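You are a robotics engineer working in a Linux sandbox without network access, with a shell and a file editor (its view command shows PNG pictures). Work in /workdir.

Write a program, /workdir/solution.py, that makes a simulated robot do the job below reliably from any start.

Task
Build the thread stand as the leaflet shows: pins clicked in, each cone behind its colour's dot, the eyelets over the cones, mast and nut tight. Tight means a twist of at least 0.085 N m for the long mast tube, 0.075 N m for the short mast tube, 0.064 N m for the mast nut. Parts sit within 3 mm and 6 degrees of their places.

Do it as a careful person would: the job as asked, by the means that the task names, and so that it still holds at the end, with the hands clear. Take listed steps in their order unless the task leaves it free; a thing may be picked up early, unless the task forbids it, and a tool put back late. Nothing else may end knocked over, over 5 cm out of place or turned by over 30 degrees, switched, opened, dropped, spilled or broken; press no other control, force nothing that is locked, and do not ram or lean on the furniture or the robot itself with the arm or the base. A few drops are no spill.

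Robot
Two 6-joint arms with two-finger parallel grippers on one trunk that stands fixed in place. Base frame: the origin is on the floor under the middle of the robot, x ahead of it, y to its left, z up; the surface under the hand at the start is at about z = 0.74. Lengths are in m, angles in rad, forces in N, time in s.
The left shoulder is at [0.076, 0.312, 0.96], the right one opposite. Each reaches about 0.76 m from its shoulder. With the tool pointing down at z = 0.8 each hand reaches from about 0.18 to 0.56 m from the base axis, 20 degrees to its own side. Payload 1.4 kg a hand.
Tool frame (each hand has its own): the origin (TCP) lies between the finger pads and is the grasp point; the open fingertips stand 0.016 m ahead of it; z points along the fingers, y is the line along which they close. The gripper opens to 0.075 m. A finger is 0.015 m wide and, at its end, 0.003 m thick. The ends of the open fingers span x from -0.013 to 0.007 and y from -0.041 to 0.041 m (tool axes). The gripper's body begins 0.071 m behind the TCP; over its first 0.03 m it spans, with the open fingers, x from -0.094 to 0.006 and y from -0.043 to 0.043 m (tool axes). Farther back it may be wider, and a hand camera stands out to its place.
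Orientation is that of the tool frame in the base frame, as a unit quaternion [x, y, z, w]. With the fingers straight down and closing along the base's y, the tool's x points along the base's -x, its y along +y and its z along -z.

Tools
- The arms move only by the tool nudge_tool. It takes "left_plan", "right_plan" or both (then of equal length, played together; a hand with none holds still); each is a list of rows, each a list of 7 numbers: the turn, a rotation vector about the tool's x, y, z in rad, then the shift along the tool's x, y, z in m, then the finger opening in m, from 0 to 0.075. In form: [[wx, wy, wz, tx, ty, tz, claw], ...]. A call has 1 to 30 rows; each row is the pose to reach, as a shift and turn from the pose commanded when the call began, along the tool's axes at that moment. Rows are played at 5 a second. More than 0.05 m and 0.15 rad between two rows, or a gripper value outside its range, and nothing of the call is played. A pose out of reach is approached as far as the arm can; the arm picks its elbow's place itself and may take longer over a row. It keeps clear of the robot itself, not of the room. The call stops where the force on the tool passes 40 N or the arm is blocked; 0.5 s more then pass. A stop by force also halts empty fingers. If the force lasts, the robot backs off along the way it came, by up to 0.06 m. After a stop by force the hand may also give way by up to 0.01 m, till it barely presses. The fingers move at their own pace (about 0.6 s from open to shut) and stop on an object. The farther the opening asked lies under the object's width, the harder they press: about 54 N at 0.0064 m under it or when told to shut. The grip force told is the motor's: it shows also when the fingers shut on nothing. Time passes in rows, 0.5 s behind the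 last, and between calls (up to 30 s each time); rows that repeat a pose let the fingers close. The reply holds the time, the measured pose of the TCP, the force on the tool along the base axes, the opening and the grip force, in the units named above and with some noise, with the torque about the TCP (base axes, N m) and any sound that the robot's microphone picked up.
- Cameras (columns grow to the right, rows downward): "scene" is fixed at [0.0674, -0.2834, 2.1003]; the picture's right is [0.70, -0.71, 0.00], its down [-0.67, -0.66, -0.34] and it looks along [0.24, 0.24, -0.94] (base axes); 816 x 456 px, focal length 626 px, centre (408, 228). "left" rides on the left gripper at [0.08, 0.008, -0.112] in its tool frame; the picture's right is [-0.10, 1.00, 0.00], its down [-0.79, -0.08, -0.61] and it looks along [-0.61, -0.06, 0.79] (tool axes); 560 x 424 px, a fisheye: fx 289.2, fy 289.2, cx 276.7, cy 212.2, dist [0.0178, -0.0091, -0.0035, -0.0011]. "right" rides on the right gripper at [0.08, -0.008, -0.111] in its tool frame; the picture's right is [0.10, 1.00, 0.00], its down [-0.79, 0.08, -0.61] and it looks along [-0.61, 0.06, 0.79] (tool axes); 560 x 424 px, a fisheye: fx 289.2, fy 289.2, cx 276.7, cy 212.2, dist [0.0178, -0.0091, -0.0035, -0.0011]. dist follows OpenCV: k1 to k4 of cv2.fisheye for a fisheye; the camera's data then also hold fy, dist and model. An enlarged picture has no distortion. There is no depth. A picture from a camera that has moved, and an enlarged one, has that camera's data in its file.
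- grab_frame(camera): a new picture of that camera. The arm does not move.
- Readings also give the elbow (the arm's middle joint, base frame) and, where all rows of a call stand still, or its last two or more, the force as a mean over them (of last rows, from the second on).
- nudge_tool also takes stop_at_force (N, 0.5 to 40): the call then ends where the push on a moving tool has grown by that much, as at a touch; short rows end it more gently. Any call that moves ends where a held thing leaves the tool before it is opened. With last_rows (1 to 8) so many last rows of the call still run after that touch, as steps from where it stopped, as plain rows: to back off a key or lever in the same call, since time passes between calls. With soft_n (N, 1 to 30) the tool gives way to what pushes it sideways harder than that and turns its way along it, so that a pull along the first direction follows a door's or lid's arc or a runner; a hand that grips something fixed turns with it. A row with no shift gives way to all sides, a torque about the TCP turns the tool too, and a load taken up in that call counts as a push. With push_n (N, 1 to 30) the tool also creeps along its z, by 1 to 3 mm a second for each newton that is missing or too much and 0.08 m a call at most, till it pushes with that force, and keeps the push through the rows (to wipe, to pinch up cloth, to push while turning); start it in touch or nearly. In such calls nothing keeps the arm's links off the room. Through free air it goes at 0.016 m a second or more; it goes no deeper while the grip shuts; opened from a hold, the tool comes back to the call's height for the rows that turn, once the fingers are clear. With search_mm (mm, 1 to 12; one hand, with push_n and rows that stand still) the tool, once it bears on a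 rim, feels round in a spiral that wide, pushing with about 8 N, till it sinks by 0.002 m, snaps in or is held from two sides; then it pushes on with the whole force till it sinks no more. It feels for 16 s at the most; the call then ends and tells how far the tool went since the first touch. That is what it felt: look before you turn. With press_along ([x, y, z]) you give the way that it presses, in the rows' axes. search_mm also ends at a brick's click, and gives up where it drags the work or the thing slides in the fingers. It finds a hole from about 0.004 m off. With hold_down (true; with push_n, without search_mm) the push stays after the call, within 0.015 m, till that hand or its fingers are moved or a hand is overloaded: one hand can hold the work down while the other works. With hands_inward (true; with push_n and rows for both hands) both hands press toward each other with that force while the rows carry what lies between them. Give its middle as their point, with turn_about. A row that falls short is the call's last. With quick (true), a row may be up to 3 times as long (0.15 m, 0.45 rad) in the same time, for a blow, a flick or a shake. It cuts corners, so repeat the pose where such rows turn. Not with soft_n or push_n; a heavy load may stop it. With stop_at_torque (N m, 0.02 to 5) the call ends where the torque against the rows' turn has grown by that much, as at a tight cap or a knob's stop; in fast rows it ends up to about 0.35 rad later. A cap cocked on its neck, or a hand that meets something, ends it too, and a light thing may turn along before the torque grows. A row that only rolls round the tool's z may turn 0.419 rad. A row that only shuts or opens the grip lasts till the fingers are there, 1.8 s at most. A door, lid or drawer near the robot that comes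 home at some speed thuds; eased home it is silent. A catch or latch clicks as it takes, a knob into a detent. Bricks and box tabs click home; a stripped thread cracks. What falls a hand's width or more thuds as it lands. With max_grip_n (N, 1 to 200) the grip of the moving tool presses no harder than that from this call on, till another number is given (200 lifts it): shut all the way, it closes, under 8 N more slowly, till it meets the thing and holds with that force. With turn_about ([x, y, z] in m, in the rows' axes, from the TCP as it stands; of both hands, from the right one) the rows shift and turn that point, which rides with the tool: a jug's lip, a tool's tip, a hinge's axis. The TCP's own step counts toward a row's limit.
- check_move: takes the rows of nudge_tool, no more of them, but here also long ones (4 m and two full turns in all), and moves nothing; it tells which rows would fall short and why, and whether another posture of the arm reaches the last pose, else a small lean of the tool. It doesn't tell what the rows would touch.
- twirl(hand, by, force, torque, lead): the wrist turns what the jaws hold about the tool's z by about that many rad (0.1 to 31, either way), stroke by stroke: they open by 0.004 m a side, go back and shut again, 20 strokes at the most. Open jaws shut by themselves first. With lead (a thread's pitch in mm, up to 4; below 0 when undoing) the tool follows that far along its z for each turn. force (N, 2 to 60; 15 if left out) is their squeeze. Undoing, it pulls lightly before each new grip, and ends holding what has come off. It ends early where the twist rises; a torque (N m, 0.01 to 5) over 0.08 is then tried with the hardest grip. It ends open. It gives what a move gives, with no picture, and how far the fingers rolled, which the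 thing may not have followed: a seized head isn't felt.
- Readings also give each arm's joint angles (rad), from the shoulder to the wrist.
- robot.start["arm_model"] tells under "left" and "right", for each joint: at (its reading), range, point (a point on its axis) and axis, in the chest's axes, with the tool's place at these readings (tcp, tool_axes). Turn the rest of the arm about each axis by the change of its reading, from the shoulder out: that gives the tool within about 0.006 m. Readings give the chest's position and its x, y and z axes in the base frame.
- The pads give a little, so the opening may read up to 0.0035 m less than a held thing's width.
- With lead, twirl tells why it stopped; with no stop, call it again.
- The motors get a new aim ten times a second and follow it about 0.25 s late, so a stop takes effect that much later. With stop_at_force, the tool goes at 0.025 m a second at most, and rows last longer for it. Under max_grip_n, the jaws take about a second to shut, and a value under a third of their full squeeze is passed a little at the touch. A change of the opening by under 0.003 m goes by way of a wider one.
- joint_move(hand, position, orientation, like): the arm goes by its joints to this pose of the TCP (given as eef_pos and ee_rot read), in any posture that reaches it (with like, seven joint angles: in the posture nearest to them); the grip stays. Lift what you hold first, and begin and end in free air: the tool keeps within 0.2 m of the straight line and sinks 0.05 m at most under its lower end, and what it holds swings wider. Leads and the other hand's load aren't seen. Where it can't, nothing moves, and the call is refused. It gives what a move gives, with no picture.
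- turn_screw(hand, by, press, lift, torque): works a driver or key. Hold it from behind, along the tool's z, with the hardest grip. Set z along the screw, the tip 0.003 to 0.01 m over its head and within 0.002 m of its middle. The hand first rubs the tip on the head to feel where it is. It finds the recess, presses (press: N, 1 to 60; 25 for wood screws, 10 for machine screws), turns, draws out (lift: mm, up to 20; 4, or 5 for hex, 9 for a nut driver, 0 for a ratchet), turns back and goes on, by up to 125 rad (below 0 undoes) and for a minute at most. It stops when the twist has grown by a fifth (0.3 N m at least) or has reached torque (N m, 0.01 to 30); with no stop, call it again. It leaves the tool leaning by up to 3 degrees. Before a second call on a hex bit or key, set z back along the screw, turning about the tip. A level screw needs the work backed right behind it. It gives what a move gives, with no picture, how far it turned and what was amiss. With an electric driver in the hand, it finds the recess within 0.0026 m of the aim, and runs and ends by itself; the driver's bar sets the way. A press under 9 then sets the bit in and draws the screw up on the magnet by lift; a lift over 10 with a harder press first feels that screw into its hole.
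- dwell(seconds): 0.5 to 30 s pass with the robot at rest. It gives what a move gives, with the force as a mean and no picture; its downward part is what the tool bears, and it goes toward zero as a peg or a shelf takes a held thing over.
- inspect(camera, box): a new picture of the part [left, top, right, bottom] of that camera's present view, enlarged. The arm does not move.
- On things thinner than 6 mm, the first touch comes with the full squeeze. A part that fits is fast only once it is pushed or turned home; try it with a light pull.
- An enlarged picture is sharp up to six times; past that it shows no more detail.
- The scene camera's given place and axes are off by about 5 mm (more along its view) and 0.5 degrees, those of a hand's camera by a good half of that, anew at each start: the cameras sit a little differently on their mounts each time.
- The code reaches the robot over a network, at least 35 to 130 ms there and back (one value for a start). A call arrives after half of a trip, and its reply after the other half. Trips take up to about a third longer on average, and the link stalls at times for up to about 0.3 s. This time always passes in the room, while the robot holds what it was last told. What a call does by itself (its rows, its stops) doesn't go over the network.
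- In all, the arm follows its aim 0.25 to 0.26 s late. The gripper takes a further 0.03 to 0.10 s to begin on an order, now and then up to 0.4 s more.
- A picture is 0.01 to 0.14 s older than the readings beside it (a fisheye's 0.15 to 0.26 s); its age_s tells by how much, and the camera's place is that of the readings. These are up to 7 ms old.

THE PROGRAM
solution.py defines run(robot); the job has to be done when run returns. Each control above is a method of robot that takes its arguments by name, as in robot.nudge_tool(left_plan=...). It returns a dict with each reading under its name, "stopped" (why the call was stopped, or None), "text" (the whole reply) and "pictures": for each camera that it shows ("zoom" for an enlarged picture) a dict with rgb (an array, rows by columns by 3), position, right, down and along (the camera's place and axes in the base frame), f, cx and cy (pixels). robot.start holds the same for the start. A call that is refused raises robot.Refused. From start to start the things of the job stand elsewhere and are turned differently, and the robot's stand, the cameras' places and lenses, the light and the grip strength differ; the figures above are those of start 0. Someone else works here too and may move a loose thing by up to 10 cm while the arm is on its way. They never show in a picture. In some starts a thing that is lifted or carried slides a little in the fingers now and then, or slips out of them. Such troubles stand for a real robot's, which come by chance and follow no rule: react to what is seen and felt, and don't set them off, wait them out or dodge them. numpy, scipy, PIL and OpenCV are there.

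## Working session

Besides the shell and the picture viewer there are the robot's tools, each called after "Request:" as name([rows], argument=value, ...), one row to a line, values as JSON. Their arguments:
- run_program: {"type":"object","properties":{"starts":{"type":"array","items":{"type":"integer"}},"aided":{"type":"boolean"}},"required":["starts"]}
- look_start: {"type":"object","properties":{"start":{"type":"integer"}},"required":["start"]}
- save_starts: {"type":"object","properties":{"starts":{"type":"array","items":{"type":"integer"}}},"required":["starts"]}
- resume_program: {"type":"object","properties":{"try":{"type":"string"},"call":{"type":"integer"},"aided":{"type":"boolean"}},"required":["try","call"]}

Start 0 reads:
t: 0.0
left_eef_pos: [0.2498, 0.4707, 1.0254]
left_ee_rot: [-0.003, 1.0, 0.005, 0.0]
left_force: [0.6, 0.6, -0.8]
left_wrist_torque: [0.01, 0.02, -0.03]
left_finger_gap: 0.0749
left_finger_force: 0.0
left_joint angles: [-0.627, 0.075, 0.0, 1.567, 1.494, 1.578, -0.623]
left_elbow: [0.0931, 0.323, 1.2202]
right_eef_pos: [0.3219, -0.0879, 0.9717]
right_ee_rot: [-0.003, 1.0, 0.004, 0.0]
right_force: [-0.4, 0.0, 0.5]
right_wrist_torque: [-0.02, -0.01, 0.01]
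right_finger_gap: 0.0753
right_finger_force: 0.0
right_joint angles: [0.604, 0.386, 0.0, 1.398, 1.354, 1.566, 0.599]
right_elbow: [0.1589, -0.2327, 1.206]
chest position: [-0.0001, -0.0001, 0.9598]
chest axes: [[1.0, 0.0, 0.0], [0.0, 1.0, 0.0], [0.0, 0.0, 1.0]]
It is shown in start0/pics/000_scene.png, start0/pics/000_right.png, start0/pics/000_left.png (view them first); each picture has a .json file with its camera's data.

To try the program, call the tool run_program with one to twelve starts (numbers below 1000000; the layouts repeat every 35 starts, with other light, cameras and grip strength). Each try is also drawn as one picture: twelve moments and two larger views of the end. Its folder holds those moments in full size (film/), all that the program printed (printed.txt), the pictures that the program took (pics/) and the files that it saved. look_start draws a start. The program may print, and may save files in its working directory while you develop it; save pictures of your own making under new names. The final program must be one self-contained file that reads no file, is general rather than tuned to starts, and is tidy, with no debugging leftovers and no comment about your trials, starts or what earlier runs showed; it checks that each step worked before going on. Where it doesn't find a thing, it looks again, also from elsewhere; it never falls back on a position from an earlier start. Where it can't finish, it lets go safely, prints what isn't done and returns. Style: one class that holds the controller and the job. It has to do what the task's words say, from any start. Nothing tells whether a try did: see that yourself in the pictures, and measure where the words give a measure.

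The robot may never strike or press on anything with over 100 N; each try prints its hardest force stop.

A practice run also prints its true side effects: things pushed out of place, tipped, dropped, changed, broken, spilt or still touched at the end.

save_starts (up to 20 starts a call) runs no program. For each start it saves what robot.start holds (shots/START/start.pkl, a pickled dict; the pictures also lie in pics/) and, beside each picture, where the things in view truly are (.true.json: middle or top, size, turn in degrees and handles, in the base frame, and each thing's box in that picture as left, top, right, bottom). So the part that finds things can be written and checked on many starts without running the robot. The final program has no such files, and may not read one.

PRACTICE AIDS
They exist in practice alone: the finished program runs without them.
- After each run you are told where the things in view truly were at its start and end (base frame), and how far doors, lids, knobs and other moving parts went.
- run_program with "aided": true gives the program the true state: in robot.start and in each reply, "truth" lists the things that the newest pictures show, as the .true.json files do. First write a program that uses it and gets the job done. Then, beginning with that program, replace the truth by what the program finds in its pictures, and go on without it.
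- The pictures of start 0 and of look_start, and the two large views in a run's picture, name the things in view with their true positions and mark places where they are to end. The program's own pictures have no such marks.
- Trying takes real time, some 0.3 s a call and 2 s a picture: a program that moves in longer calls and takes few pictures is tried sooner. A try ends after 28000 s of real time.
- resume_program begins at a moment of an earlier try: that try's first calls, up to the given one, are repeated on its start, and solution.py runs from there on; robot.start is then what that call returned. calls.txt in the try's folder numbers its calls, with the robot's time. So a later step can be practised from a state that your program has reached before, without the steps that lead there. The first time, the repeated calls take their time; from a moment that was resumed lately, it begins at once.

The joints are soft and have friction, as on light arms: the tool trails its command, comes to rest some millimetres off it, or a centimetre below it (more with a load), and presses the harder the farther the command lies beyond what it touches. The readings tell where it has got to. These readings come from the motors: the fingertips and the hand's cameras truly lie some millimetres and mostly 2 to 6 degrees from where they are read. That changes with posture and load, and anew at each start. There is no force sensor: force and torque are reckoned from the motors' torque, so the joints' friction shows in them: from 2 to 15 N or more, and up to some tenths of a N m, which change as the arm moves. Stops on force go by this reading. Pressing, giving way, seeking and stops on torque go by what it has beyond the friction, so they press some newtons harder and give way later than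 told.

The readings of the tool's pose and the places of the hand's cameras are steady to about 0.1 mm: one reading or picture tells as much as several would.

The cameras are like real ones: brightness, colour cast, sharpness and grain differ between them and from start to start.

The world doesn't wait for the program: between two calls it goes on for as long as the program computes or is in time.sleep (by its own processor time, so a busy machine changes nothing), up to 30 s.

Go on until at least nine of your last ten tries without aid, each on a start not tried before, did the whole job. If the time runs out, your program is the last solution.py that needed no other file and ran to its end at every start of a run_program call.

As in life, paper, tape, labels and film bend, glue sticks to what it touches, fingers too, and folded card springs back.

```bash
cd /workdir; ls -laR . | head -50; for f in start0/pics/*.json; do echo $f; cat $f; echo; done; nproc; free -g; python3 -c "import numpy, scipy, cv2, PIL; print(numpy.__version__, scipy.__version__, cv2.__version__, PIL.__version__)"; pip list 2>/dev/null | head -80
```

```text
.:
total 16
drwxr-xr-x  4 agent agent 4096 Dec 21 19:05 .
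drwxr-xr-x 22 root  root  4096 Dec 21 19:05 ..
drwxr-xr-x  2 agent agent 4096 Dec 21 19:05 pics
drwxr-xr-x  3 agent agent 4096 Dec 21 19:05 start0

./pics:
total 8
drwxr-xr-x 2 agent agent 4096 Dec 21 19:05 .
drwxr-xr-x 4 agent agent 4096 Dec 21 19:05 ..

./start0:
total 12
drwxr-xr-x 3 agent agent 4096 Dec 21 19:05 .
drwxr-xr-x 4 agent agent 4096 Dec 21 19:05 ..
drwxr-xr-x 2 agent agent 4096 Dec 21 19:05 pics

./start0/pics:
total 1132
drwxr-xr-x 2 agent agent   4096 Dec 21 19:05 .
drwxr-xr-x 3 agent agent   4096 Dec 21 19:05 ..
-rw-r--r-- 1 agent agent    275 Jan  1  1970 000_left.json
-rw-r--r-- 1 agent agent 299912 Jan  1  1970 000_left.png
-rw-r--r-- 1 agent agent    276 Jan  1  1970 000_right.json
-rw-r--r-- 1 agent agent 308425 Jan  1  1970 000_right.png
-rw-r--r-- 1 agent agent    198 Jan  1  1970 000_scene.json
-rw-r--r-- 1 agent agent 522180 Jan  1  1970 000_scene.png
start0/pics/000_left.json
{"position": [0.1695, 0.4771, 1.1364], "right": [0.0938, 0.9955, 0.0088], "down": [0.788, -0.0796, 0.6105], "along": [0.6085, -0.0503, -0.792], "f": 289.2, "cx": 276.7, "cy": 212.2, "fy": 289.2, "dist": [0.0178, -0.0091, -0.0035, -0.0011], "model": "fisheye", "age_s": 0.198}
start0/pics/000_right.json
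{"position": [0.2418, -0.097, 1.0828], "right": [-0.1023, 0.9948, 0.0086], "down": [0.7869, 0.0756, 0.6124], "along": [0.6085, 0.0694, -0.7905], "f": 289.2, "cx": 276.7, "cy": 212.2, "fy": 289.2, "dist": [0.0178, -0.0091, -0.0035, -0.0011], "model": "fisheye", "age_s": 0.221}
start0/pics/000_scene.json
{"position": [0.0674, -0.2834, 2.1003], "right": [0.7049, -0.7093, 0.0], "down": [-0.6669, -0.6628, -0.3406], "along": [0.2416, 0.2401, -0.9402], "f": 626.4, "cx": 408.0, "cy": 228.0, "age_s": 0.05}
2
               total        used        free      shared  buff/cache   available
Mem:               3           0           3           0           0           3
Swap:              0           0           0
2.3.5 1.16.1 4.12.0 12.3.0
```

View /workdir/start0/pics/000_scene.png

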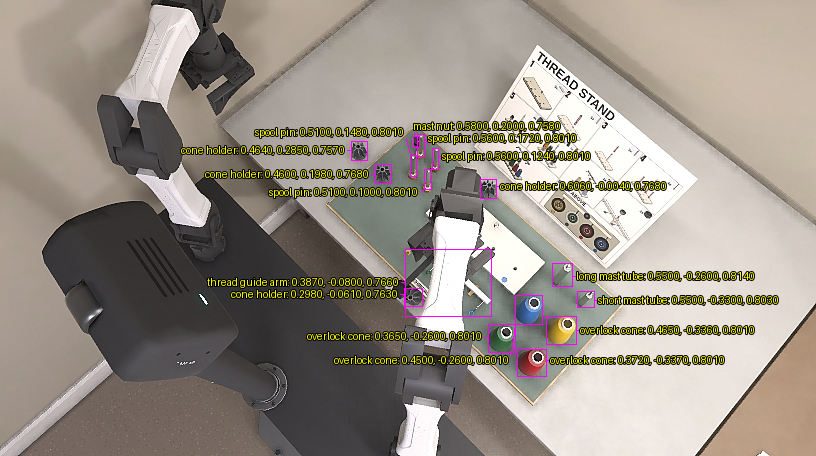

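View /workdir/start0/pics/000_right.png

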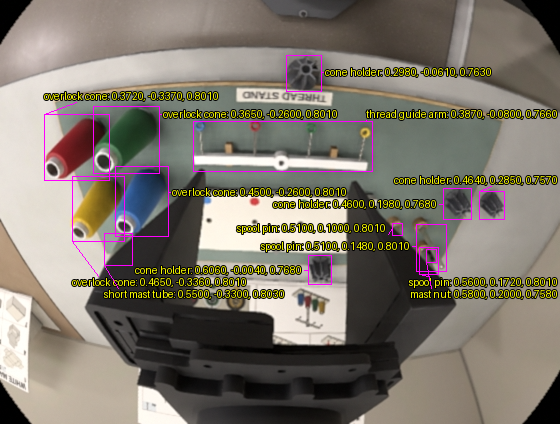

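View /workdir/start0/pics/000_left.png

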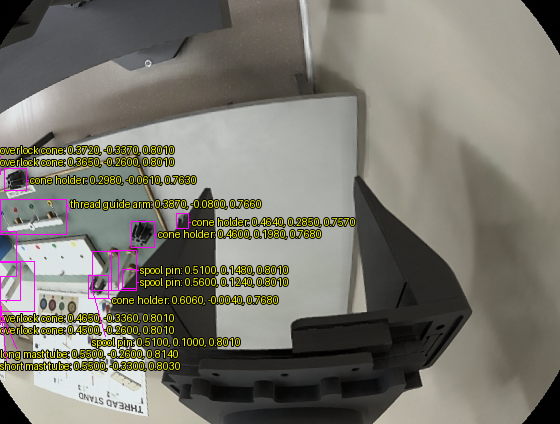

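Request:
save_starts(starts=[0,1,2,3,4,5,6,7,8,9,10,11,12,13,14,15,16,17,18,19])

```text
shots/0: start.pkl, pics/000_scene.true.json, pics/000_right.true.json, pics/000_left.true.json
shots/1: start.pkl, pics/000_scene.true.json, pics/000_right.true.json, pics/000_left.true.json
shots/2: start.pkl, pics/000_scene.true.json, pics/000_right.true.json, pics/000_left.true.json
shots/3: start.pkl, pics/000_scene.true.json, pics/000_right.true.json, pics/000_left.true.json
shots/4: start.pkl, pics/000_scene.true.json, pics/000_right.true.json, pics/000_left.true.json
shots/5: start.pkl, pics/000_scene.true.json, pics/000_right.true.json, pics/000_left.true.json
shots/6: start.pkl, pics/000_scene.true.json, pics/000_right.true.json, pics/000_left.true.json
shots/7: start.pkl, pics/000_scene.true.json, pics/000_right.true.json, pics/000_left.true.json
shots/8: start.pkl, pics/000_scene.true.json, pics/000_right.true.json, pics/000_left.true.json
shots/9: start.pkl, pics/000_scene.true.json, pics/000_right.true.json, pics/000_left.true.json
shots/10: start.pkl, pics/000_scene.true.json, pics/000_right.true.json, pics/000_left.true.json
shots/11: start.pkl, pics/000_scene.true.json, pics/000_right.true.json, pics/000_left.true.json
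shots/12: start.pkl, pics/000_scene.true.json, pics/000_right.true.json, pics/000_left.true.json
shots/13: start.pkl, pics/000_scene.true.json, pics/000_right.true.json, pics/000_left.true.json
shots/14: start.pkl, pics/000_scene.true.json, pics/000_right.true.json, pics/000_left.true.json
shots/15: start.pkl, pics/000_scene.true.json, pics/000_right.true.json, pics/000_left.true.json
shots/16: start.pkl, pics/000_scene.true.json, pics/000_right.true.json, pics/000_left.true.json
shots/17: start.pkl, pics/000_scene.true.json, pics/000_right.true.json, pics/000_left.true.json
shots/18: start.pkl, pics/000_scene.true.json, pics/000_right.true.json, pics/000_left.true.json
shots/19: start.pkl, pics/000_scene.true.json, pics/000_right.true.json, pics/000_left.true.json
```

Request:
look_start(start=1)

```text
t: 0.0
left_eef_pos: [0.3127, 0.2414, 0.9712]
left_ee_rot: [0.002, 1.0, -0.001, 0.001]
left_force: [0.3, 0.1, -0.5]
left_wrist_torque: [0.02, 0.01, 0.01]
left_finger_gap: 0.075
left_finger_force: 0.2
left_joint angles: [0.195, 0.113, 0.0, 1.738, 1.286, 1.571, 0.19]
left_elbow: [0.1104, 0.2917, 1.2229]
right_eef_pos: [0.2933, -0.4054, 0.9697]
right_ee_rot: [0.002, 1.0, -0.003, -0.004]
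right_force: [-1.0, -0.4, -0.1]
right_wrist_torque: [0.03, 0.01, 0.01]
right_finger_gap: 0.0751
right_finger_force: 0.1
right_joint angles: [-0.361, 0.098, 0.0, 1.765, 1.283, 1.578, -0.356]
right_elbow: [0.1021, -0.3162, 1.22]
chest position: [-0.0, -0.0, 0.9598]
chest axes: [[1.0, 0.0004, 0.0], [-0.0004, 1.0, 0.0], [0.0, 0.0, 1.0]]
pictures: runs/002_start1/pics/000_scene.png, runs/002_start1/pics/000_right.png, runs/002_start1/pics/000_left.png
```

Request:
save_starts(starts=[20,21,22,23,24,25,26,27,28,29,30,31,32,33,34])

```text
shots/20: start.pkl, pics/000_scene.true.json, pics/000_right.true.json, pics/000_left.true.json
shots/21: start.pkl, pics/000_scene.true.json, pics/000_right.true.json, pics/000_left.true.json
shots/22: start.pkl, pics/000_scene.true.json, pics/000_right.true.json, pics/000_left.true.json
shots/23: start.pkl, pics/000_scene.true.json, pics/000_right.true.json, pics/000_left.true.json
shots/24: start.pkl, pics/000_scene.true.json, pics/000_right.true.json, pics/000_left.true.json
shots/25: start.pkl, pics/000_scene.true.json, pics/000_right.true.json, pics/000_left.true.json
shots/26: start.pkl, pics/000_scene.true.json, pics/000_right.true.json, pics/000_left.true.json
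shots/27: start.pkl, pics/000_scene.true.json, pics/000_right.true.json, pics/000_left.true.json
shots/28: start.pkl, pics/000_scene.true.json, pics/000_right.true.json, pics/000_left.true.json
shots/29: start.pkl, pics/000_scene.true.json, pics/000_right.true.json, pics/000_left.true.json
shots/30: start.pkl, pics/000_scene.true.json, pics/000_right.true.json, pics/000_left.true.json
shots/31: start.pkl, pics/000_scene.true.json, pics/000_right.true.json, pics/000_left.true.json
shots/32: start.pkl, pics/000_scene.true.json, pics/000_right.true.json, pics/000_left.true.json
shots/33: start.pkl, pics/000_scene.true.json, pics/000_right.true.json, pics/000_left.true.json
shots/34: start.pkl, pics/000_scene.true.json, pics/000_right.true.json, pics/000_left.true.json
```

```bash
cd /workdir; ls -R shots/0 runs; cat shots/0/pics/000_scene.true.json; echo; python3 -c "
import pickle
s=pickle.load(open('shots/0/start.pkl','rb'))
for k,v in s.items():
    if k!='pictures': print(k, v)
for k,v in s['pictures'].items():
    print(k, {a:(b if a!='rgb' else b.shape) for a,b in v.items()})
"
```

```text
runs:
002_start1

runs/002_start1:
pics

runs/002_start1/pics:
000_left.json
000_left.png
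000_right.json
000_right.png
000_scene.json
000_scene.png

shots/0:
pics
start.pkl

shots/0/pics:
000_left.json
000_left.png
000_left.true.json
000_right.json
000_right.png
000_right.true.json
000_scene.json
000_scene.png
000_scene.true.json
{"time_s": 0.0, "things": [{"name": "cone holder", "centre": [0.46, 0.198, 0.768], "size": [0.038, 0.038, 0.034], "yaw": -91.0, "tilt": 0, "foot_top_z": [0.751, 0.785], "box": [375, 164, 391, 183]}, {"name": "cone holder", "centre": [0.464, 0.285, 0.757], "size": [0.038, 0.038, 0.034], "yaw": -86.0, "tilt": 0, "foot_top_z": [0.74, 0.774], "box": [351, 141, 367, 160]}, {"name": "cone holder", "centre": [0.606, -0.004, 0.768], "size": [0.038, 0.038, 0.034], "yaw": -175.0, "tilt": 0, "foot_top_z": [0.751, 0.785], "box": [480, 179, 496, 198]}, {"name": "cone holder", "centre": [0.298, -0.061, 0.763], "size": [0.038, 0.038, 0.034], "yaw": -134.0, "tilt": 21, "foot_top_z": [0.737, 0.788], "box": [404, 288, 422, 306]}, {"name": "overlock cone", "centre": [0.465, -0.336, 0.801], "size": [0.052, 0.052, 0.1], "yaw": -63.0, "tilt": 0, "foot_top_z": [0.751, 0.851], "box": [546, 316, 576, 344]}, {"name": "overlock cone", "centre": [0.365, -0.26, 0.801], "size": [0.052, 0.052, 0.1], "yaw": -90.0, "tilt": 0, "foot_top_z": [0.751, 0.851], "box": [488, 324, 515, 352]}, {"name": "overlock cone", "centre": [0.372, -0.337, 0.801], "size": [0.052, 0.052, 0.1], "yaw": -99.0, "tilt": 0, "foot_top_z": [0.751, 0.851], "box": [517, 349, 546, 376]}, {"name": "overlock cone", "centre": [0.45, -0.26, 0.801], "size": [0.052, 0.052, 0.1], "yaw": -90.0, "tilt": 0, "foot_top_z": [0.751, 0.851], "box": [515, 295, 542, 324]}, {"name": "thread guide arm", "centre": [0.387, -0.08, 0.766], "size": [0.216, 0.06, 0.014], "yaw": -90.0, "tilt": 0, "foot_top_z": [0.759, 0.773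], "box": [405, 249, 491, 316]}, {"name": "spool pin", "centre": [0.51, 0.1, 0.801], "size": [0.015, 0.015, 0.097], "yaw": -90.0, "tilt": 0, "foot_top_z": [0.753, 0.85], "box": [424, 169, 431, 189]}, {"name": "spool pin", "centre": [0.51, 0.148, 0.801], "size": [0.015, 0.015, 0.097], "yaw": -90.0, "tilt": 0, "foot_top_z": [0.753, 0.85], "box": [410, 155, 416, 176]}, {"name": "spool pin", "centre": [0.56, 0.124, 0.801], "size": [0.015, 0.015, 0.097], "yaw": -90.0, "tilt": 0, "foot_top_z": [0.753, 0.85], "box": [432, 148, 438, 169]}, {"name": "spool pin", "centre": [0.56, 0.172, 0.801], "size": [0.015, 0.015, 0.097], "yaw": -90.0, "tilt": 0, "foot_top_z": [0.753, 0.85], "box": [417, 134, 424, 156]}, {"name": "long mast tube", "centre": [0.55, -0.26, 0.814], "size": [0.017, 0.017, 0.127], "yaw": -90.0, "tilt": 0, "foot_top_z": [0.751, 0.878], "box": [552, 263, 572, 286]}, {"name": "short mast tube", "centre": [0.55, -0.33, 0.803], "size": [0.014, 0.014, 0.104], "yaw": -90.0, "tilt": 0, "foot_top_z": [0.751, 0.855], "box": [577, 291, 594, 307]}, {"name": "mast nut", "centre": [0.58, 0.2, 0.758], "size": [0.024, 0.024, 0.014], "yaw": -90.0, "tilt": 0, "foot_top_z": [0.751, 0.765], "box": [413, 136, 419, 147]}]}
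stopped None
text t: 0.0
left_eef_pos: [0.2498, 0.4707, 1.0254]
left_ee_rot: [-0.003, 1.0, 0.005, 0.0]
left_force: [0.6, 0.6, -0.8]
left_wrist_torque: [0.01, 0.02, -0.03]
left_finger_gap: 0.0749
left_finger_force: 0.0
left_joint angles: [-0.627, 0.075, 0.0, 1.567, 1.494, 1.578, -0.623]
left_elbow: [0.0931, 0.323, 1.2202]
right_eef_pos: [0.3219, -0.0879, 0.9717]
right_ee_rot: [-0.003, 1.0, 0.004, 0.0]
right_force: [-0.4, 0.0, 0.5]
right_wrist_torque: [-0.02, -0.01, 0.01]
right_finger_gap: 0.0753
right_finger_force: 0.0
right_joint angles: [0.604, 0.386, 0.0, 1.398, 1.354, 1.566, 0.599]
right_elbow: [0.1589, -0.2327, 1.206]
chest position: [-0.0001, -0.0001, 0.9598]
chest axes: [[1.0, 0.0, 0.0], [0.0, 1.0, 0.0], [0.0, 0.0, 1.0]]
t 0.0
left_eef_pos [0.2498, 0.4707, 1.0254]
left_ee_rot [-0.003, 1.0, 0.005, 0.0]
left_force [0.6, 0.6, -0.8]
left_wrist_torque [0.01, 0.02, -0.03]
left_finger_gap 0.0749
left_finger_force 0.0
left_joint angles [-0.627, 0.075, 0.0, 1.567, 1.494, 1.578, -0.623]
left_elbow [0.0931, 0.323, 1.2202]
right_eef_pos [0.3219, -0.0879, 0.9717]
right_ee_rot [-0.003, 1.0, 0.004, 0.0]
right_force [-0.4, 0.0, 0.5]
right_wrist_torque [-0.02, -0.01, 0.01]
right_finger_gap 0.0753
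right_finger_force 0.0
right_joint angles [0.604, 0.386, 0.0, 1.398, 1.354, 1.566, 0.599]
right_elbow [0.1589, -0.2327, 1.206]
chest position [-0.0001, -0.0001, 0.9598]
chest axes [[1.0, 0.0, 0.0], [0.0, 1.0, 0.0], [0.0, 0.0, 1.0]]
arm_model {'left': {'at': [-0.62727, 0.0747, 0.0, 1.56765, 1.4947, 1.5776, -0.62273], 'range': [[-2.58309, 3.01942], [-1.53589, 2.05949], [0.0, 0.0], [0.03491, 3.05433], [-1.53589, 1.53589], [0.03491, 3.10669], [-2.05949, 2.05949]], 'point': [[0.06, 0.3, -0.0409], [0.0762, 0.3117, 0.0], [0.0762, 0.3117, 0.0], [0.0922, 0.3233, 0.2633], [0.2935, 0.4692, 0.3056], [0.3257, 0.4926, 0.2318], [0.2937, 0.4697, 0.1963]], 'axis': [[0.0, 0.0, -1.0], [-0.5869, 0.8096, 0.0], [0.0, 0.0, 0.0], [-0.5869, 0.8096, 0.0], [-0.5869, 0.8096, 0.0], [0.8096, 0.5869, 0.0046], [0.0003, -0.0083, 1.0]], 'slides': [False, False, False, False, False, False, False], 'tcp': [0.2497, 0.4706, 0.0653], 'tool_axes': [[-1.0, -0.0046, 0.0002], [-0.0046, 1.0, 0.0083], [-0.0003, 0.0083, -1.0]]}, 'right': {'at': [0.60406, 0.38519, 0.0, 1.39714, 1.35455, 1.56486, 0.59865], 'range': [[-2.58309, 3.01942], [-1.53589, 2.05949], [0.0, 0.0], [0.03491, 3.05433], [-1.53589, 1.53589], [0.03491, 3.10669], [-2.05949, 2.05949]], 'point': [[0.06, -0.3, -0.0409], [0.0764, -0.2886, 0.0], [0.0764, -0.2886, 0.0], [0.1581, -0.2323, 0.2447], [0.3656, -0.0891, 0.2519], [0.3984, -0.0665, 0.1781], [0.3659, -0.0886, 0.1426]], 'axis': [[0.0, 0.0, 1.0], [-0.568, 0.8231, 0.0], [0.0, 0.0, 0.0], [-0.568, 0.8231, 0.0], [-0.568, 0.8231, 0.0], [-0.823, -0.568, -0.0048], [0.0005, 0.0076, -1.0]], 'slides': [False, False, False, False, False, False, False], 'tcp': [0.322, -0.0879, 0.0116], 'tool_axes': [[-1.0, -0.0054, -0.0006], [-0.0054, 1.0, 0.0076], [0.0005, 0.0076, -1.0]]}}
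scene {'position': array([ 0.0674, -0.2834,  2.1003]), 'right': array([ 0.7049, -0.7093,  0.    ]), 'down': array([-0.6669, -0.6628, -0.3406]), 'along': array([ 0.2416,  0.2401, -0.9402]), 'f': 626.4, 'cx': 408.0, 'cy': 228.0, 'age_s': 0.05, 'rgb': (456, 816, 3)}
right {'position': array([ 0.2418, -0.097 ,  1.0828]), 'right': array([-0.1023,  0.9948,  0.0086]), 'down': array([0.7869, 0.0756, 0.6124]), 'along': array([ 0.6085,  0.0694, -0.7905]), 'f': 289.2, 'cx': 276.7, 'cy': 212.2, 'fy': 289.2, 'dist': array([ 0.0178, -0.0091, -0.0035, -0.0011]), 'model': 'fisheye', 'age_s': 0.221, 'rgb': (424, 560, 3)}
left {'position': array([0.1695, 0.4771, 1.1364]), 'right': array([0.0938, 0.9955, 0.0088]), 'down': array([ 0.788 , -0.0796,  0.6105]), 'along': array([ 0.6085, -0.0503, -0.792 ]), 'f': 289.2, 'cx': 276.7, 'cy': 212.2, 'fy': 289.2, 'dist': array([ 0.0178, -0.0091, -0.0035, -0.0011]), 'model': 'fisheye', 'age_s': 0.198, 'rgb': (424, 560, 3)}
```

View /workdir/runs/002_start1/pics/000_scene.png

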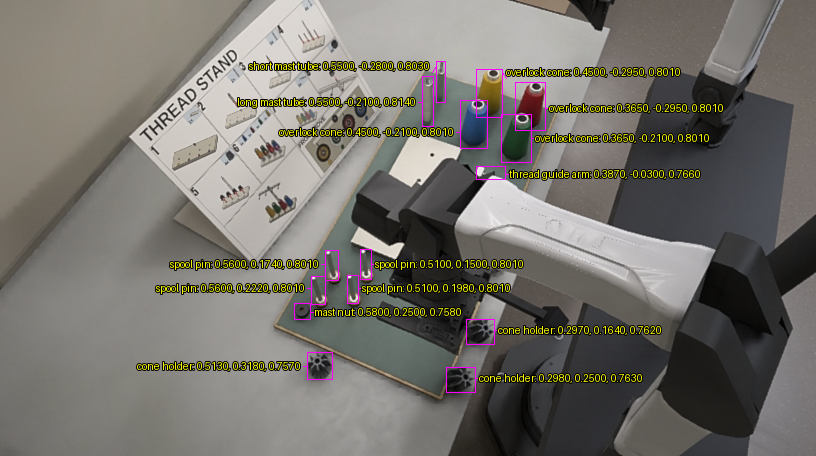

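```bash
cd /workdir; cat > tab.py <<'E'
import json,pickle,glob
import numpy as np
for s in range(35):
    things={}
    for c in ['scene','left','right']:
        for t in json.load(open(f'shots/{s}/pics/000_{c}.true.json'))['things']:
            things[(t['name'],tuple(t['centre']))]=t
    st=pickle.load(open(f'shots/{s}/start.pkl','rb'))
    p=st['pictures']['scene']
    print('==',s,'cam',p['position'],p['f'],p['rgb'].shape,'L',st['left_eef_pos'],'R',st['right_eef_pos'],'chest',st['chest position'])
    by={}
    for (n,c),t in things.items(): by.setdefault(n,[]).append((c,t['yaw'],t['tilt']))
    for n in sorted(by): print('   ',n,' '.join(f'({c[0]:.3f},{c[1]:.3f},{c[2]:.3f};{y:.0f},{ti})' for c,y,ti in by[n]))
E
python3 tab.py | head -170
```

```text
== 0 cam [ 0.0674 -0.2834  2.1003] 626.4 (456, 816, 3) L [0.2498, 0.4707, 1.0254] R [0.3219, -0.0879, 0.9717] chest [-0.0001, -0.0001, 0.9598]
    cone holder (0.460,0.198,0.768;-91,0) (0.464,0.285,0.757;-86,0) (0.606,-0.004,0.768;-175,0) (0.298,-0.061,0.763;-134,21)
    long mast tube (0.550,-0.260,0.814;-90,0)
    mast nut (0.580,0.200,0.758;-90,0)
    overlock cone (0.465,-0.336,0.801;-63,0) (0.365,-0.260,0.801;-90,0) (0.372,-0.337,0.801;-99,0) (0.450,-0.260,0.801;-90,0)
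    short mast tube (0.550,-0.330,0.803;-90,0)
    spool pin (0.510,0.100,0.801;-90,0) (0.510,0.148,0.801;-90,0) (0.560,0.124,0.801;-90,0) (0.560,0.172,0.801;-90,0)
    thread guide arm (0.387,-0.080,0.766;-90,0)
== 1 cam [0.2694 0.5085 1.6417] 569.8 (456, 816, 3) L [0.3127, 0.2414, 0.9712] R [0.2933, -0.4054, 0.9697] chest [-0.0, -0.0, 0.9598]
    cone holder (0.298,0.250,0.763;-159,21) (0.319,0.034,0.768;-150,0) (0.297,0.164,0.762;140,20) (0.513,0.318,0.757;78,0)
    long mast tube (0.550,-0.210,0.814;-90,0)
    mast nut (0.580,0.250,0.758;-90,0)
    overlock cone (0.450,-0.295,0.801;-90,0) (0.365,-0.210,0.801;-90,0) (0.365,-0.295,0.801;-90,0) (0.450,-0.210,0.801;-90,0)
    short mast tube (0.550,-0.280,0.803;-90,0)
    spool pin (0.510,0.150,0.801;-90,0) (0.510,0.198,0.801;-90,0) (0.560,0.174,0.801;-90,0) (0.560,0.222,0.801;-90,0)
    thread guide arm (0.387,-0.030,0.766;-90,0)
== 2 cam [ 0.1045 -0.1379  2.0825] 626.4 (456, 816, 3) L [0.315, 0.1121, 0.9716] R [0.3023, -0.1417, 1.0145] chest [-0.0001, 0.0001, 0.9601]
    cone holder (0.399,0.019,0.768;16,0) (0.295,0.128,0.757;-2,0) (0.549,0.210,0.762;-19,19) (0.353,0.125,0.768;23,0)
    long mast tube (0.550,-0.310,0.814;-90,0)
    mast nut (0.580,0.150,0.758;-90,0)
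    overlock cone (0.450,-0.395,0.801;-90,0) (0.365,-0.310,0.801;-90,0) (0.365,-0.395,0.801;-90,0) (0.450,-0.310,0.801;-90,0)
    short mast tube (0.550,-0.380,0.803;-90,0)
    spool pin (0.510,0.050,0.801;-90,0) (0.510,0.098,0.801;-90,0) (0.560,0.074,0.801;-90,0) (0.560,0.122,0.801;-90,0)
    thread guide arm (0.387,-0.130,0.766;-90,0)
== 3 cam [ 0.0018 -1.0152  1.5492] 626.4 (456, 816, 3) L [0.3364, 0.2083, 0.9712] R [0.321, -0.0957, 0.9715] chest [0.0, 0.0001, 0.96]
    cone holder (0.566,0.286,0.757;32,0) (0.294,0.090,0.757;135,0) (0.297,-0.110,0.762;40,20) (0.388,0.175,0.768;26,0)
    long mast tube (0.550,-0.260,0.814;-90,0)
    mast nut (0.580,0.200,0.758;-90,0)
    overlock cone (0.450,-0.345,0.801;-90,0) (0.375,-0.269,0.801;65,0) (0.365,-0.345,0.801;-90,0) (0.450,-0.260,0.801;-90,0)
    short mast tube (0.550,-0.330,0.803;-90,0)
    spool pin (0.510,0.100,0.801;-90,0) (0.510,0.148,0.801;-90,0) (0.560,0.124,0.801;-90,0) (0.560,0.172,0.801;-90,0)
    thread guide arm (0.387,-0.080,0.766;-90,0)
== 4 cam [ 0.1023 -0.1511  1.7431] 519.1 (456, 816, 3) L [0.3007, 0.2557, 0.994] R [0.2703, -0.0376, 0.9715] chest [0.0001, 0.0002, 0.9601]
    cone holder (0.227,0.220,0.768;98,0) (0.408,0.268,0.768;13,0) (0.204,0.017,0.764;175,31) (0.301,0.289,0.768;20,0)
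    long mast tube (0.450,-0.210,0.814;-90,0)
    mast nut (0.467,0.262,0.758;-172,0)
    overlock cone (0.350,-0.295,0.801;-90,0) (0.265,-0.210,0.801;-90,0) (0.265,-0.295,0.801;-90,0) (0.350,-0.210,0.801;-90,0)
    short mast tube (0.450,-0.280,0.803;-90,0)
    spool pin (0.410,0.150,0.801;-90,0) (0.410,0.198,0.801;-90,0) (0.460,0.174,0.801;-90,0) (0.460,0.222,0.801;-90,0)
    thread guide arm (0.287,-0.030,0.766;-90,0)
== 5 cam [0.0237 0.0127 1.489 ] 330.1 (456, 816, 3) L [0.3036, 0.2544, 0.9711] R [0.2729, -0.0273, 0.9713] chest [0.0001, 0.0002, 0.96]
    cone holder (0.197,0.064,0.762;-141,20) (0.228,0.294,0.768;102,0) (0.503,0.373,0.757;38,0) (0.400,0.360,0.762;106,19)
    long mast tube (0.450,-0.160,0.814;-90,0)
    mast nut (0.480,0.300,0.758;-90,0)
    overlock cone (0.350,-0.245,0.801;-90,0) (0.248,-0.170,0.801;126,0) (0.275,-0.253,0.801;86,0) (0.350,-0.160,0.801;-90,0)
    short mast tube (0.450,-0.230,0.803;-90,0)
    spool pin (0.410,0.200,0.801;-90,0) (0.410,0.248,0.801;-90,0) (0.460,0.224,0.801;-90,0) (0.460,0.272,0.801;-90,0)
    thread guide arm (0.287,0.020,0.766;-90,0)
== 6 cam [ 0.2705 -0.9014  1.6693] 626.4 (456, 816, 3) L [0.332, 0.2607, 0.9714] R [0.271, -0.0336, 0.9717] chest [-0.0001, 0.0002, 0.96]
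    cone holder (0.453,0.375,0.757;-141,0) (0.297,0.229,0.768;27,0) (0.328,0.359,0.762;-45,19) (0.229,0.090,0.757;-65,97)
    long mast tube (0.500,-0.160,0.814;-90,0)
    mast nut (0.529,0.316,0.758;-27,0)
    overlock cone (0.400,-0.245,0.801;-90,0) (0.315,-0.160,0.801;-90,0) (0.315,-0.245,0.801;-90,0) (0.400,-0.160,0.801;-90,0)
    short mast tube (0.500,-0.230,0.803;-90,0)
    spool pin (0.460,0.200,0.801;-90,0) (0.460,0.248,0.801;-90,0) (0.510,0.224,0.801;-90,0) (0.510,0.272,0.801;-90,0)
    thread guide arm (0.337,0.020,0.766;-90,0)
== 7 cam [ 0.1398 -0.0036  1.7832] 609.5 (456, 816, 3) L [0.2784, 0.3823, 1.0239] R [0.2736, -0.0106, 0.9715] chest [0.0001, 0.0001, 0.96]
    cone holder (0.296,0.369,0.757;40,0) (0.421,0.362,0.757;-140,0) (0.271,0.168,0.768;25,0) (0.176,0.321,0.757;-105,97)
    long mast tube (0.450,-0.160,0.814;-90,0)
    mast nut (0.480,0.300,0.758;-90,0)
    overlock cone (0.345,-0.229,0.801;6,0) (0.265,-0.160,0.801;-90,0) (0.265,-0.245,0.801;-90,0) (0.350,-0.160,0.801;-90,0)
    short mast tube (0.450,-0.230,0.803;-90,0)
    spool pin (0.410,0.200,0.801;-90,0) (0.410,0.248,0.801;-90,0) (0.460,0.224,0.801;-90,0) (0.460,0.272,0.801;-90,0)
    thread guide arm (0.287,0.020,0.766;-90,0)
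== 8 cam [-0.0603 -0.3408  2.0627] 626.4 (456, 816, 3) L [0.3481, 0.3494, 0.9713] R [0.2722, -0.0348, 0.9712] chest [-0.0001, 0.0, 0.9601]
    cone holder (0.413,0.341,0.757;-180,0) (0.210,0.292,0.764;-119,33) (0.527,0.320,0.757;78,0) (0.217,0.163,0.768;104,0)
    long mast tube (0.450,-0.210,0.814;-90,0)
    mast nut (0.470,0.264,0.758;-6,0)
    overlock cone (0.350,-0.295,0.801;-90,0) (0.265,-0.210,0.801;-90,0) (0.247,-0.306,0.801;-67,0) (0.350,-0.210,0.801;-90,0)
    short mast tube (0.450,-0.280,0.803;-90,0)
    spool pin (0.410,0.150,0.801;-90,0) (0.410,0.198,0.801;-90,0) (0.460,0.174,0.801;-90,0) (0.460,0.222,0.801;-90,0)
    thread guide arm (0.287,-0.030,0.766;-90,0)
== 9 cam [ 0.0345 -0.392   1.6181] 626.4 (456, 816, 3) L [0.3239, 0.2847, 0.9958] R [0.3065, -0.3814, 0.971] chest [0.0001, 0.0001, 0.96]
    cone holder (0.628,0.432,0.757;60,0) (0.297,0.077,0.762;91,20) (0.496,0.386,0.768;-164,0) (0.604,0.193,0.768;-180,0)
    long mast tube (0.550,-0.110,0.814;-90,0)
    mast nut (0.580,0.350,0.758;-90,0)
    overlock cone (0.450,-0.195,0.801;-90,0) (0.365,-0.110,0.801;-90,0) (0.365,-0.195,0.801;-90,0) (0.450,-0.110,0.801;-90,0)
    short mast tube (0.550,-0.180,0.803;-90,0)
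    spool pin (0.510,0.250,0.801;-90,0) (0.510,0.298,0.801;-90,0) (0.560,0.274,0.801;-90,0) (0.560,0.322,0.801;-90,0)
    thread guide arm (0.387,0.070,0.766;-90,0)
== 10 cam [ 0.1847 -0.6949  1.1136] 626.4 (456, 816, 3) L [0.2434, 0.3644, 0.9968] R [0.2719, 0.0266, 0.9719] chest [0.0, 0.0001, 0.9599]
    cone holder (0.344,0.279,0.768;49,0) (0.196,0.288,0.757;-167,0) (0.525,0.408,0.762;124,19) (0.428,0.387,0.768;-95,0)
    long mast tube (0.450,-0.110,0.814;-90,0)
    mast nut (0.480,0.350,0.758;-90,0)
    overlock cone (0.350,-0.195,0.801;-90,0) (0.265,-0.110,0.801;-90,0) (0.265,-0.195,0.801;-90,0) (0.350,-0.110,0.801;-90,0)
    short mast tube (0.450,-0.180,0.803;-90,0)
    spool pin (0.410,0.250,0.801;-90,0) (0.410,0.298,0.801;-90,0) (0.460,0.274,0.801;-90,0) (0.460,0.322,0.801;-90,0)
    thread guide arm (0.287,0.070,0.766;-90,0)
== 11 cam [-0.0913 -0.6977  1.9201] 626.4 (456, 816, 3) L [0.2915, 0.3122, 0.9709] R [0.3003, -0.3884, 0.9673] chest [-0.0002, -0.0001, 0.9598]
    cone holder (0.196,0.285,0.762;123,19) (0.243,0.118,0.768;-38,0) (0.538,0.253,0.757;-2,0) (0.323,0.283,0.768;163,0)
    long mast tube (0.450,-0.210,0.814;-90,0)
    mast nut (0.480,0.250,0.758;-90,0)
    overlock cone (0.350,-0.295,0.801;-90,0) (0.265,-0.210,0.801;-90,0) (0.265,-0.295,0.801;-90,0) (0.350,-0.210,0.801;-90,0)
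    short mast tube (0.450,-0.280,0.803;-90,0)
    spool pin (0.410,0.150,0.801;-90,0) (0.410,0.198,0.801;-90,0) (0.460,0.174,0.801;-90,0) (0.460,0.222,0.801;-90,0)
    thread guide arm (0.287,-0.030,0.766;-90,0)
== 12 cam [ 0.0325 -0.2127  2.0319] 626.4 (456, 816, 3) L [0.3178, 0.2319, 0.9715] R [0.2708, -0.0354, 0.9963] chest [-0.0001, 0.0002, 0.96]
    cone holder (0.590,0.236,0.757;-52,0) (0.519,0.332,0.757;-114,0) (0.247,0.125,0.763;-70,20) (0.420,0.262,0.768;166,0)
    long mast tube (0.500,-0.210,0.814;-90,0)
    mast nut (0.530,0.250,0.758;-90,0)
    overlock cone (0.400,-0.295,0.801;-90,0) (0.315,-0.210,0.801;-90,0) (0.315,-0.295,0.801;-90,0) (0.400,-0.210,0.801;-90,0)
    short mast tube (0.500,-0.280,0.803;-90,0)
    spool pin (0.460,0.150,0.801;-90,0) (0.460,0.198,0.801;-90,0) (0.510,0.174,0.801;-90,0) (0.510,0.222,0.801;-90,0)
    thread guide arm (0.337,-0.030,0.766;-90,0)
== 13 cam [-0.5553 -0.9395  1.866 ] 626.4 (456, 816, 3) L [0.3037, 0.2537, 1.0023] R [0.2711, -0.0326, 0.9717] chest [0.0, 0.0, 0.96]
    cone holder (0.196,0.111,0.762;-64,19) (0.425,0.392,0.757;64,0) (0.289,0.351,0.764;26,31) (0.357,0.199,0.768;37,0)
    long mast tube (0.450,-0.160,0.814;-90,0)
    mast nut (0.480,0.300,0.758;-90,0)
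    overlock cone (0.350,-0.245,0.801;-90,0) (0.282,-0.177,0.801;5,0) (0.265,-0.245,0.801;-90,0) (0.350,-0.160,0.801;-90,0)
    short mast tube (0.450,-0.230,0.803;-90,0)
    spool pin (0.410,0.200,0.801;-90,0) (0.410,0.248,0.801;-90,0) (0.460,0.224,0.801;-90,0) (0.460,0.272,0.801;-90,0)
    thread guide arm (0.287,0.020,0.766;-90,0)
== 14 cam [-0.4478 -0.8227  2.1416] 626.4 (456, 816, 3) L [0.3066, 0.2508, 0.9708] R [0.2915, -0.4102, 0.9701] chest [0.0002, -0.0002, 0.9602]
    cone holder (0.335,0.281,0.768;-54,0) (0.422,0.324,0.757;-61,0) (0.648,0.285,0.757;166,0) (0.294,0.174,0.757;34,0)
    long mast tube (0.550,-0.210,0.814;-90,0)
    mast nut (0.580,0.250,0.758;-90,0)
    overlock cone (0.463,-0.294,0.801;73,0) (0.365,-0.210,0.801;-90,0) (0.365,-0.295,0.801;-90,0) (0.450,-0.210,0.801;-90,0)
    short mast tube (0.550,-0.280,0.803;-90,0)
    spool pin (0.510,0.150,0.801;-90,0) (0.510,0.198,0.801;-90,0) (0.560,0.174,0.801;-90,0) (0.560,0.222,0.801;-90,0)
    thread guide arm (0.387,-0.030,0.766;-90,0)
== 15 cam [0.2351 0.4775 1.597 ] 596.5 (456, 816, 3) L [0.3003, 0.1476, 0.9714] R [0.2709, -0.446, 0.9915] chest [0.0001, -0.0, 0.96]
    cone holder (0.297,0.161,0.762;-107,20) (0.433,0.119,0.768;-172,0) (0.496,0.212,0.768;118,0) (0.601,0.037,0.768;11,0)
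    long mast tube (0.550,-0.260,0.814;-90,0)
    mast nut (0.580,0.200,0.758;-90,0)
    overlock cone (0.458,-0.331,0.801;8,0) (0.365,-0.260,0.801;-90,0) (0.365,-0.345,0.801;-90,0) (0.450,-0.260,0.801;-90,0)
    short mast tube (0.550,-0.330,0.803;-90,0)
    spool pin (0.510,0.100,0.801;-90,0) (0.510,0.148,0.801;-90,0) (0.560,0.124,0.801;-90,0) (0.560,0.172,0.801;-90,0)
    thread guide arm (0.387,-0.080,0.766;-90,0)
== 16 cam [ 0.168  -0.6666  1.3359] 596.1 (456, 816, 3) L [0.2777, 0.2787, 0.9712] R [0.2731, 0.0043, 0.9714] chest [0.0002, 0.0001, 0.9601]
    cone holder (0.275,0.293,0.768;-96,0) (0.353,0.337,0.768;-66,0) (0.194,0.047,0.762;-53,18) (0.196,0.116,0.762;-85,19)
    long mast tube (0.450,-0.160,0.814;-90,0)
    mast nut (0.480,0.300,0.758;-90,0)
    overlock cone (0.365,-0.236,0.801;-36,0) (0.265,-0.160,0.801;-90,0) (0.265,-0.245,0.801;-90,0) (0.350,-0.160,0.801;-90,0)
    short mast tube (0.450,-0.230,0.803;-90,0)
    spool pin (0.410,0.200,0.801;-90,0) (0.410,0.248,0.801;-90,0) (0.460,0.224,0.801;-90,0) (0.460,0.272,0.801;-90,0)
    thread guide arm (0.287,0.020,0.766;-90,0)
== 17 cam [ 0.233  -0.5774  1.4764] 504.1 (456, 816, 3) L [0.2814, 0.2786, 0.971] R [0.2702, -0.0386, 0.9714] chest [0.0001, 0.0001, 0.96]
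    cone holder (0.377,0.210,0.768;-2,0) (0.605,0.329,0.757;155,0) (0.564,0.390,0.757;77,0) (0.371,0.368,0.757;0,97)
    long mast tube (0.500,-0.160,0.814;-90,0)
    mast nut (0.545,0.297,0.758;-87,0)
    overlock cone (0.400,-0.245,0.801;-90,0) (0.315,-0.160,0.801;-90,0) (0.315,-0.245,0.801;-90,0) (0.400,-0.160,0.801;-90,0)
    short mast tube (0.500,-0.230,0.803;-90,0)
    spool pin (0.460,0.200,0.801;-90,0) (0.460,0.248,0.801;-90,0) (0.510,0.224,0.801;-90,0) (0.510,0.272,0.801;-90,0)
    thread guide arm (0.337,0.020,0.766;-90,0)
== 18 cam [-0.023   0.1343  1.7795] 525.8 (456, 816, 3) L [0.2224, 0.4983, 1.0273] R [0.2886, -0.4155, 0.9691] chest [0.0001, -0.0001, 0.9601]
    cone holder (0.244,0.056,0.757;-153,0) (0.497,0.337,0.757;-56,0) (0.431,0.323,0.757;139,0) (0.310,0.246,0.768;108,0)
    long mast tube (0.500,-0.210,0.814;-90,0)
    mast nut (0.530,0.250,0.758;-90,0)
    overlock cone (0.400,-0.295,0.801;-90,0) (0.315,-0.210,0.801;-90,0) (0.315,-0.295,0.801;-90,0) (0.400,-0.210,0.801;-90,0)
    short mast tube (0.500,-0.280,0.803;-90,0)
    spool pin (0.460,0.150,0.801;-90,0) (0.460,0.198,0.801;-90,0) (0.510,0.174,0.801;-90,0) (0.510,0.222,0.801;-90,0)
    thread guide arm (0.337,-0.030,0.766;-90,0)
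== 19 cam [-0.4001 -0.5824  2.2505] 626.4 (456, 816, 3) L [0.3468, 0.1906, 0.9714] R [0.3221, -0.0936, 0.9716] chest [0.0, -0.0, 0.96]
    cone holder (0.295,0.162,0.762;-98,19) (0.549,0.259,0.762;-12,20) (0.349,0.103,0.768;169,0) (0.366,0.259,0.762;149,20)
    long mast tube (0.550,-0.260,0.814;-90,0)
    mast nut (0.580,0.200,0.758;-90,0)
    overlock cone (0.439,-0.333,0.801;-67,0) (0.365,-0.260,0.801;-90,0) (0.365,-0.345,0.801;-90,0) (0.450,-0.260,0.801;-90,0)
    short mast tube (0.550,-0.330,0.803;-90,0)
    spool pin (0.510,0.100,0.801;-90,0) (0.510,0.148,0.801;-90,0) (0.560,0.124,0.801;-90,0) (0.560,0.172,0.801;-90,0)
    thread guide arm (0.387,-0.080,0.766;-90,0)
== 20 cam [ 0.2004 -0.4964  1.6607] 441.6 (456, 816, 3) L [0.3355, 0.2829, 0.9713] R [0.2954, -0.4009, 0.9716] chest [-0.0001, 0.0002, 0.9598]
    cone holder (0.295,0.138,0.757;67,0) (0.528,0.372,0.757;17,0) (0.411,0.270,0.768;-151,0) (0.636,0.272,0.757;46,0)
    long mast tube (0.550,-0.160,0.814;-90,0)
    mast nut (0.580,0.300,0.758;-90,0)
    overlock cone (0.450,-0.245,0.801;-90,0) (0.353,-0.167,0.801;-47,0) (0.365,-0.245,0.801;-90,0) (0.450,-0.160,0.801;-90,0)
    short mast tube (0.550,-0.230,0.803;-90,0)
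    spool pin (0.510,0.200,0.801;-90,0) (0.510,0.248,0.801;-90,0) (0.560,0.224,0.801;-90,0) (0.560,0.272,0.801;-90,0)
    thread guide arm (0.387,0.020,0.766;-90,0)
== 21 cam [-0.3914 -0.7973  2.1191] 626.4 (456, 816, 3) L [0.3012, 0.253, 1.0064] R [0.2719, -0.0221, 0.9715] chest [0.0001, 0.0002, 0.96]
    cone holder (0.203,0.002,0.764;-12,28) (0.267,0.360,0.762;-122,19) (0.237,0.247,0.768;157,0) (0.330,0.366,0.757;96,0)
```

```bash
cd /workdir; cat > mont.py <<'E'
import pickle,cv2,numpy as np
for k in range(3):
    ims=[]
    for s in range(k*12,min(35,k*12+12)):
        st=pickle.load(open(f'shots/{s}/start.pkl','rb'))
        im=st['pictures']['scene']['rgb'][:,:,::-1].copy()
        im=cv2.resize(im,(612,342),interpolation=cv2.INTER_AREA)
        cv2.putText(im,str(s),(5,25),0,0.8,(0,0,255),2)
        ims.append(im)
    while len(ims)<12: ims.append(np.zeros_like(ims[0]))
    cv2.imwrite(f'pics/mont{k}.png',np.vstack([np.hstack(ims[i*3:i*3+3]) for i in range(4)]))
E
python3 mont.py
```

```text
(no output)
```

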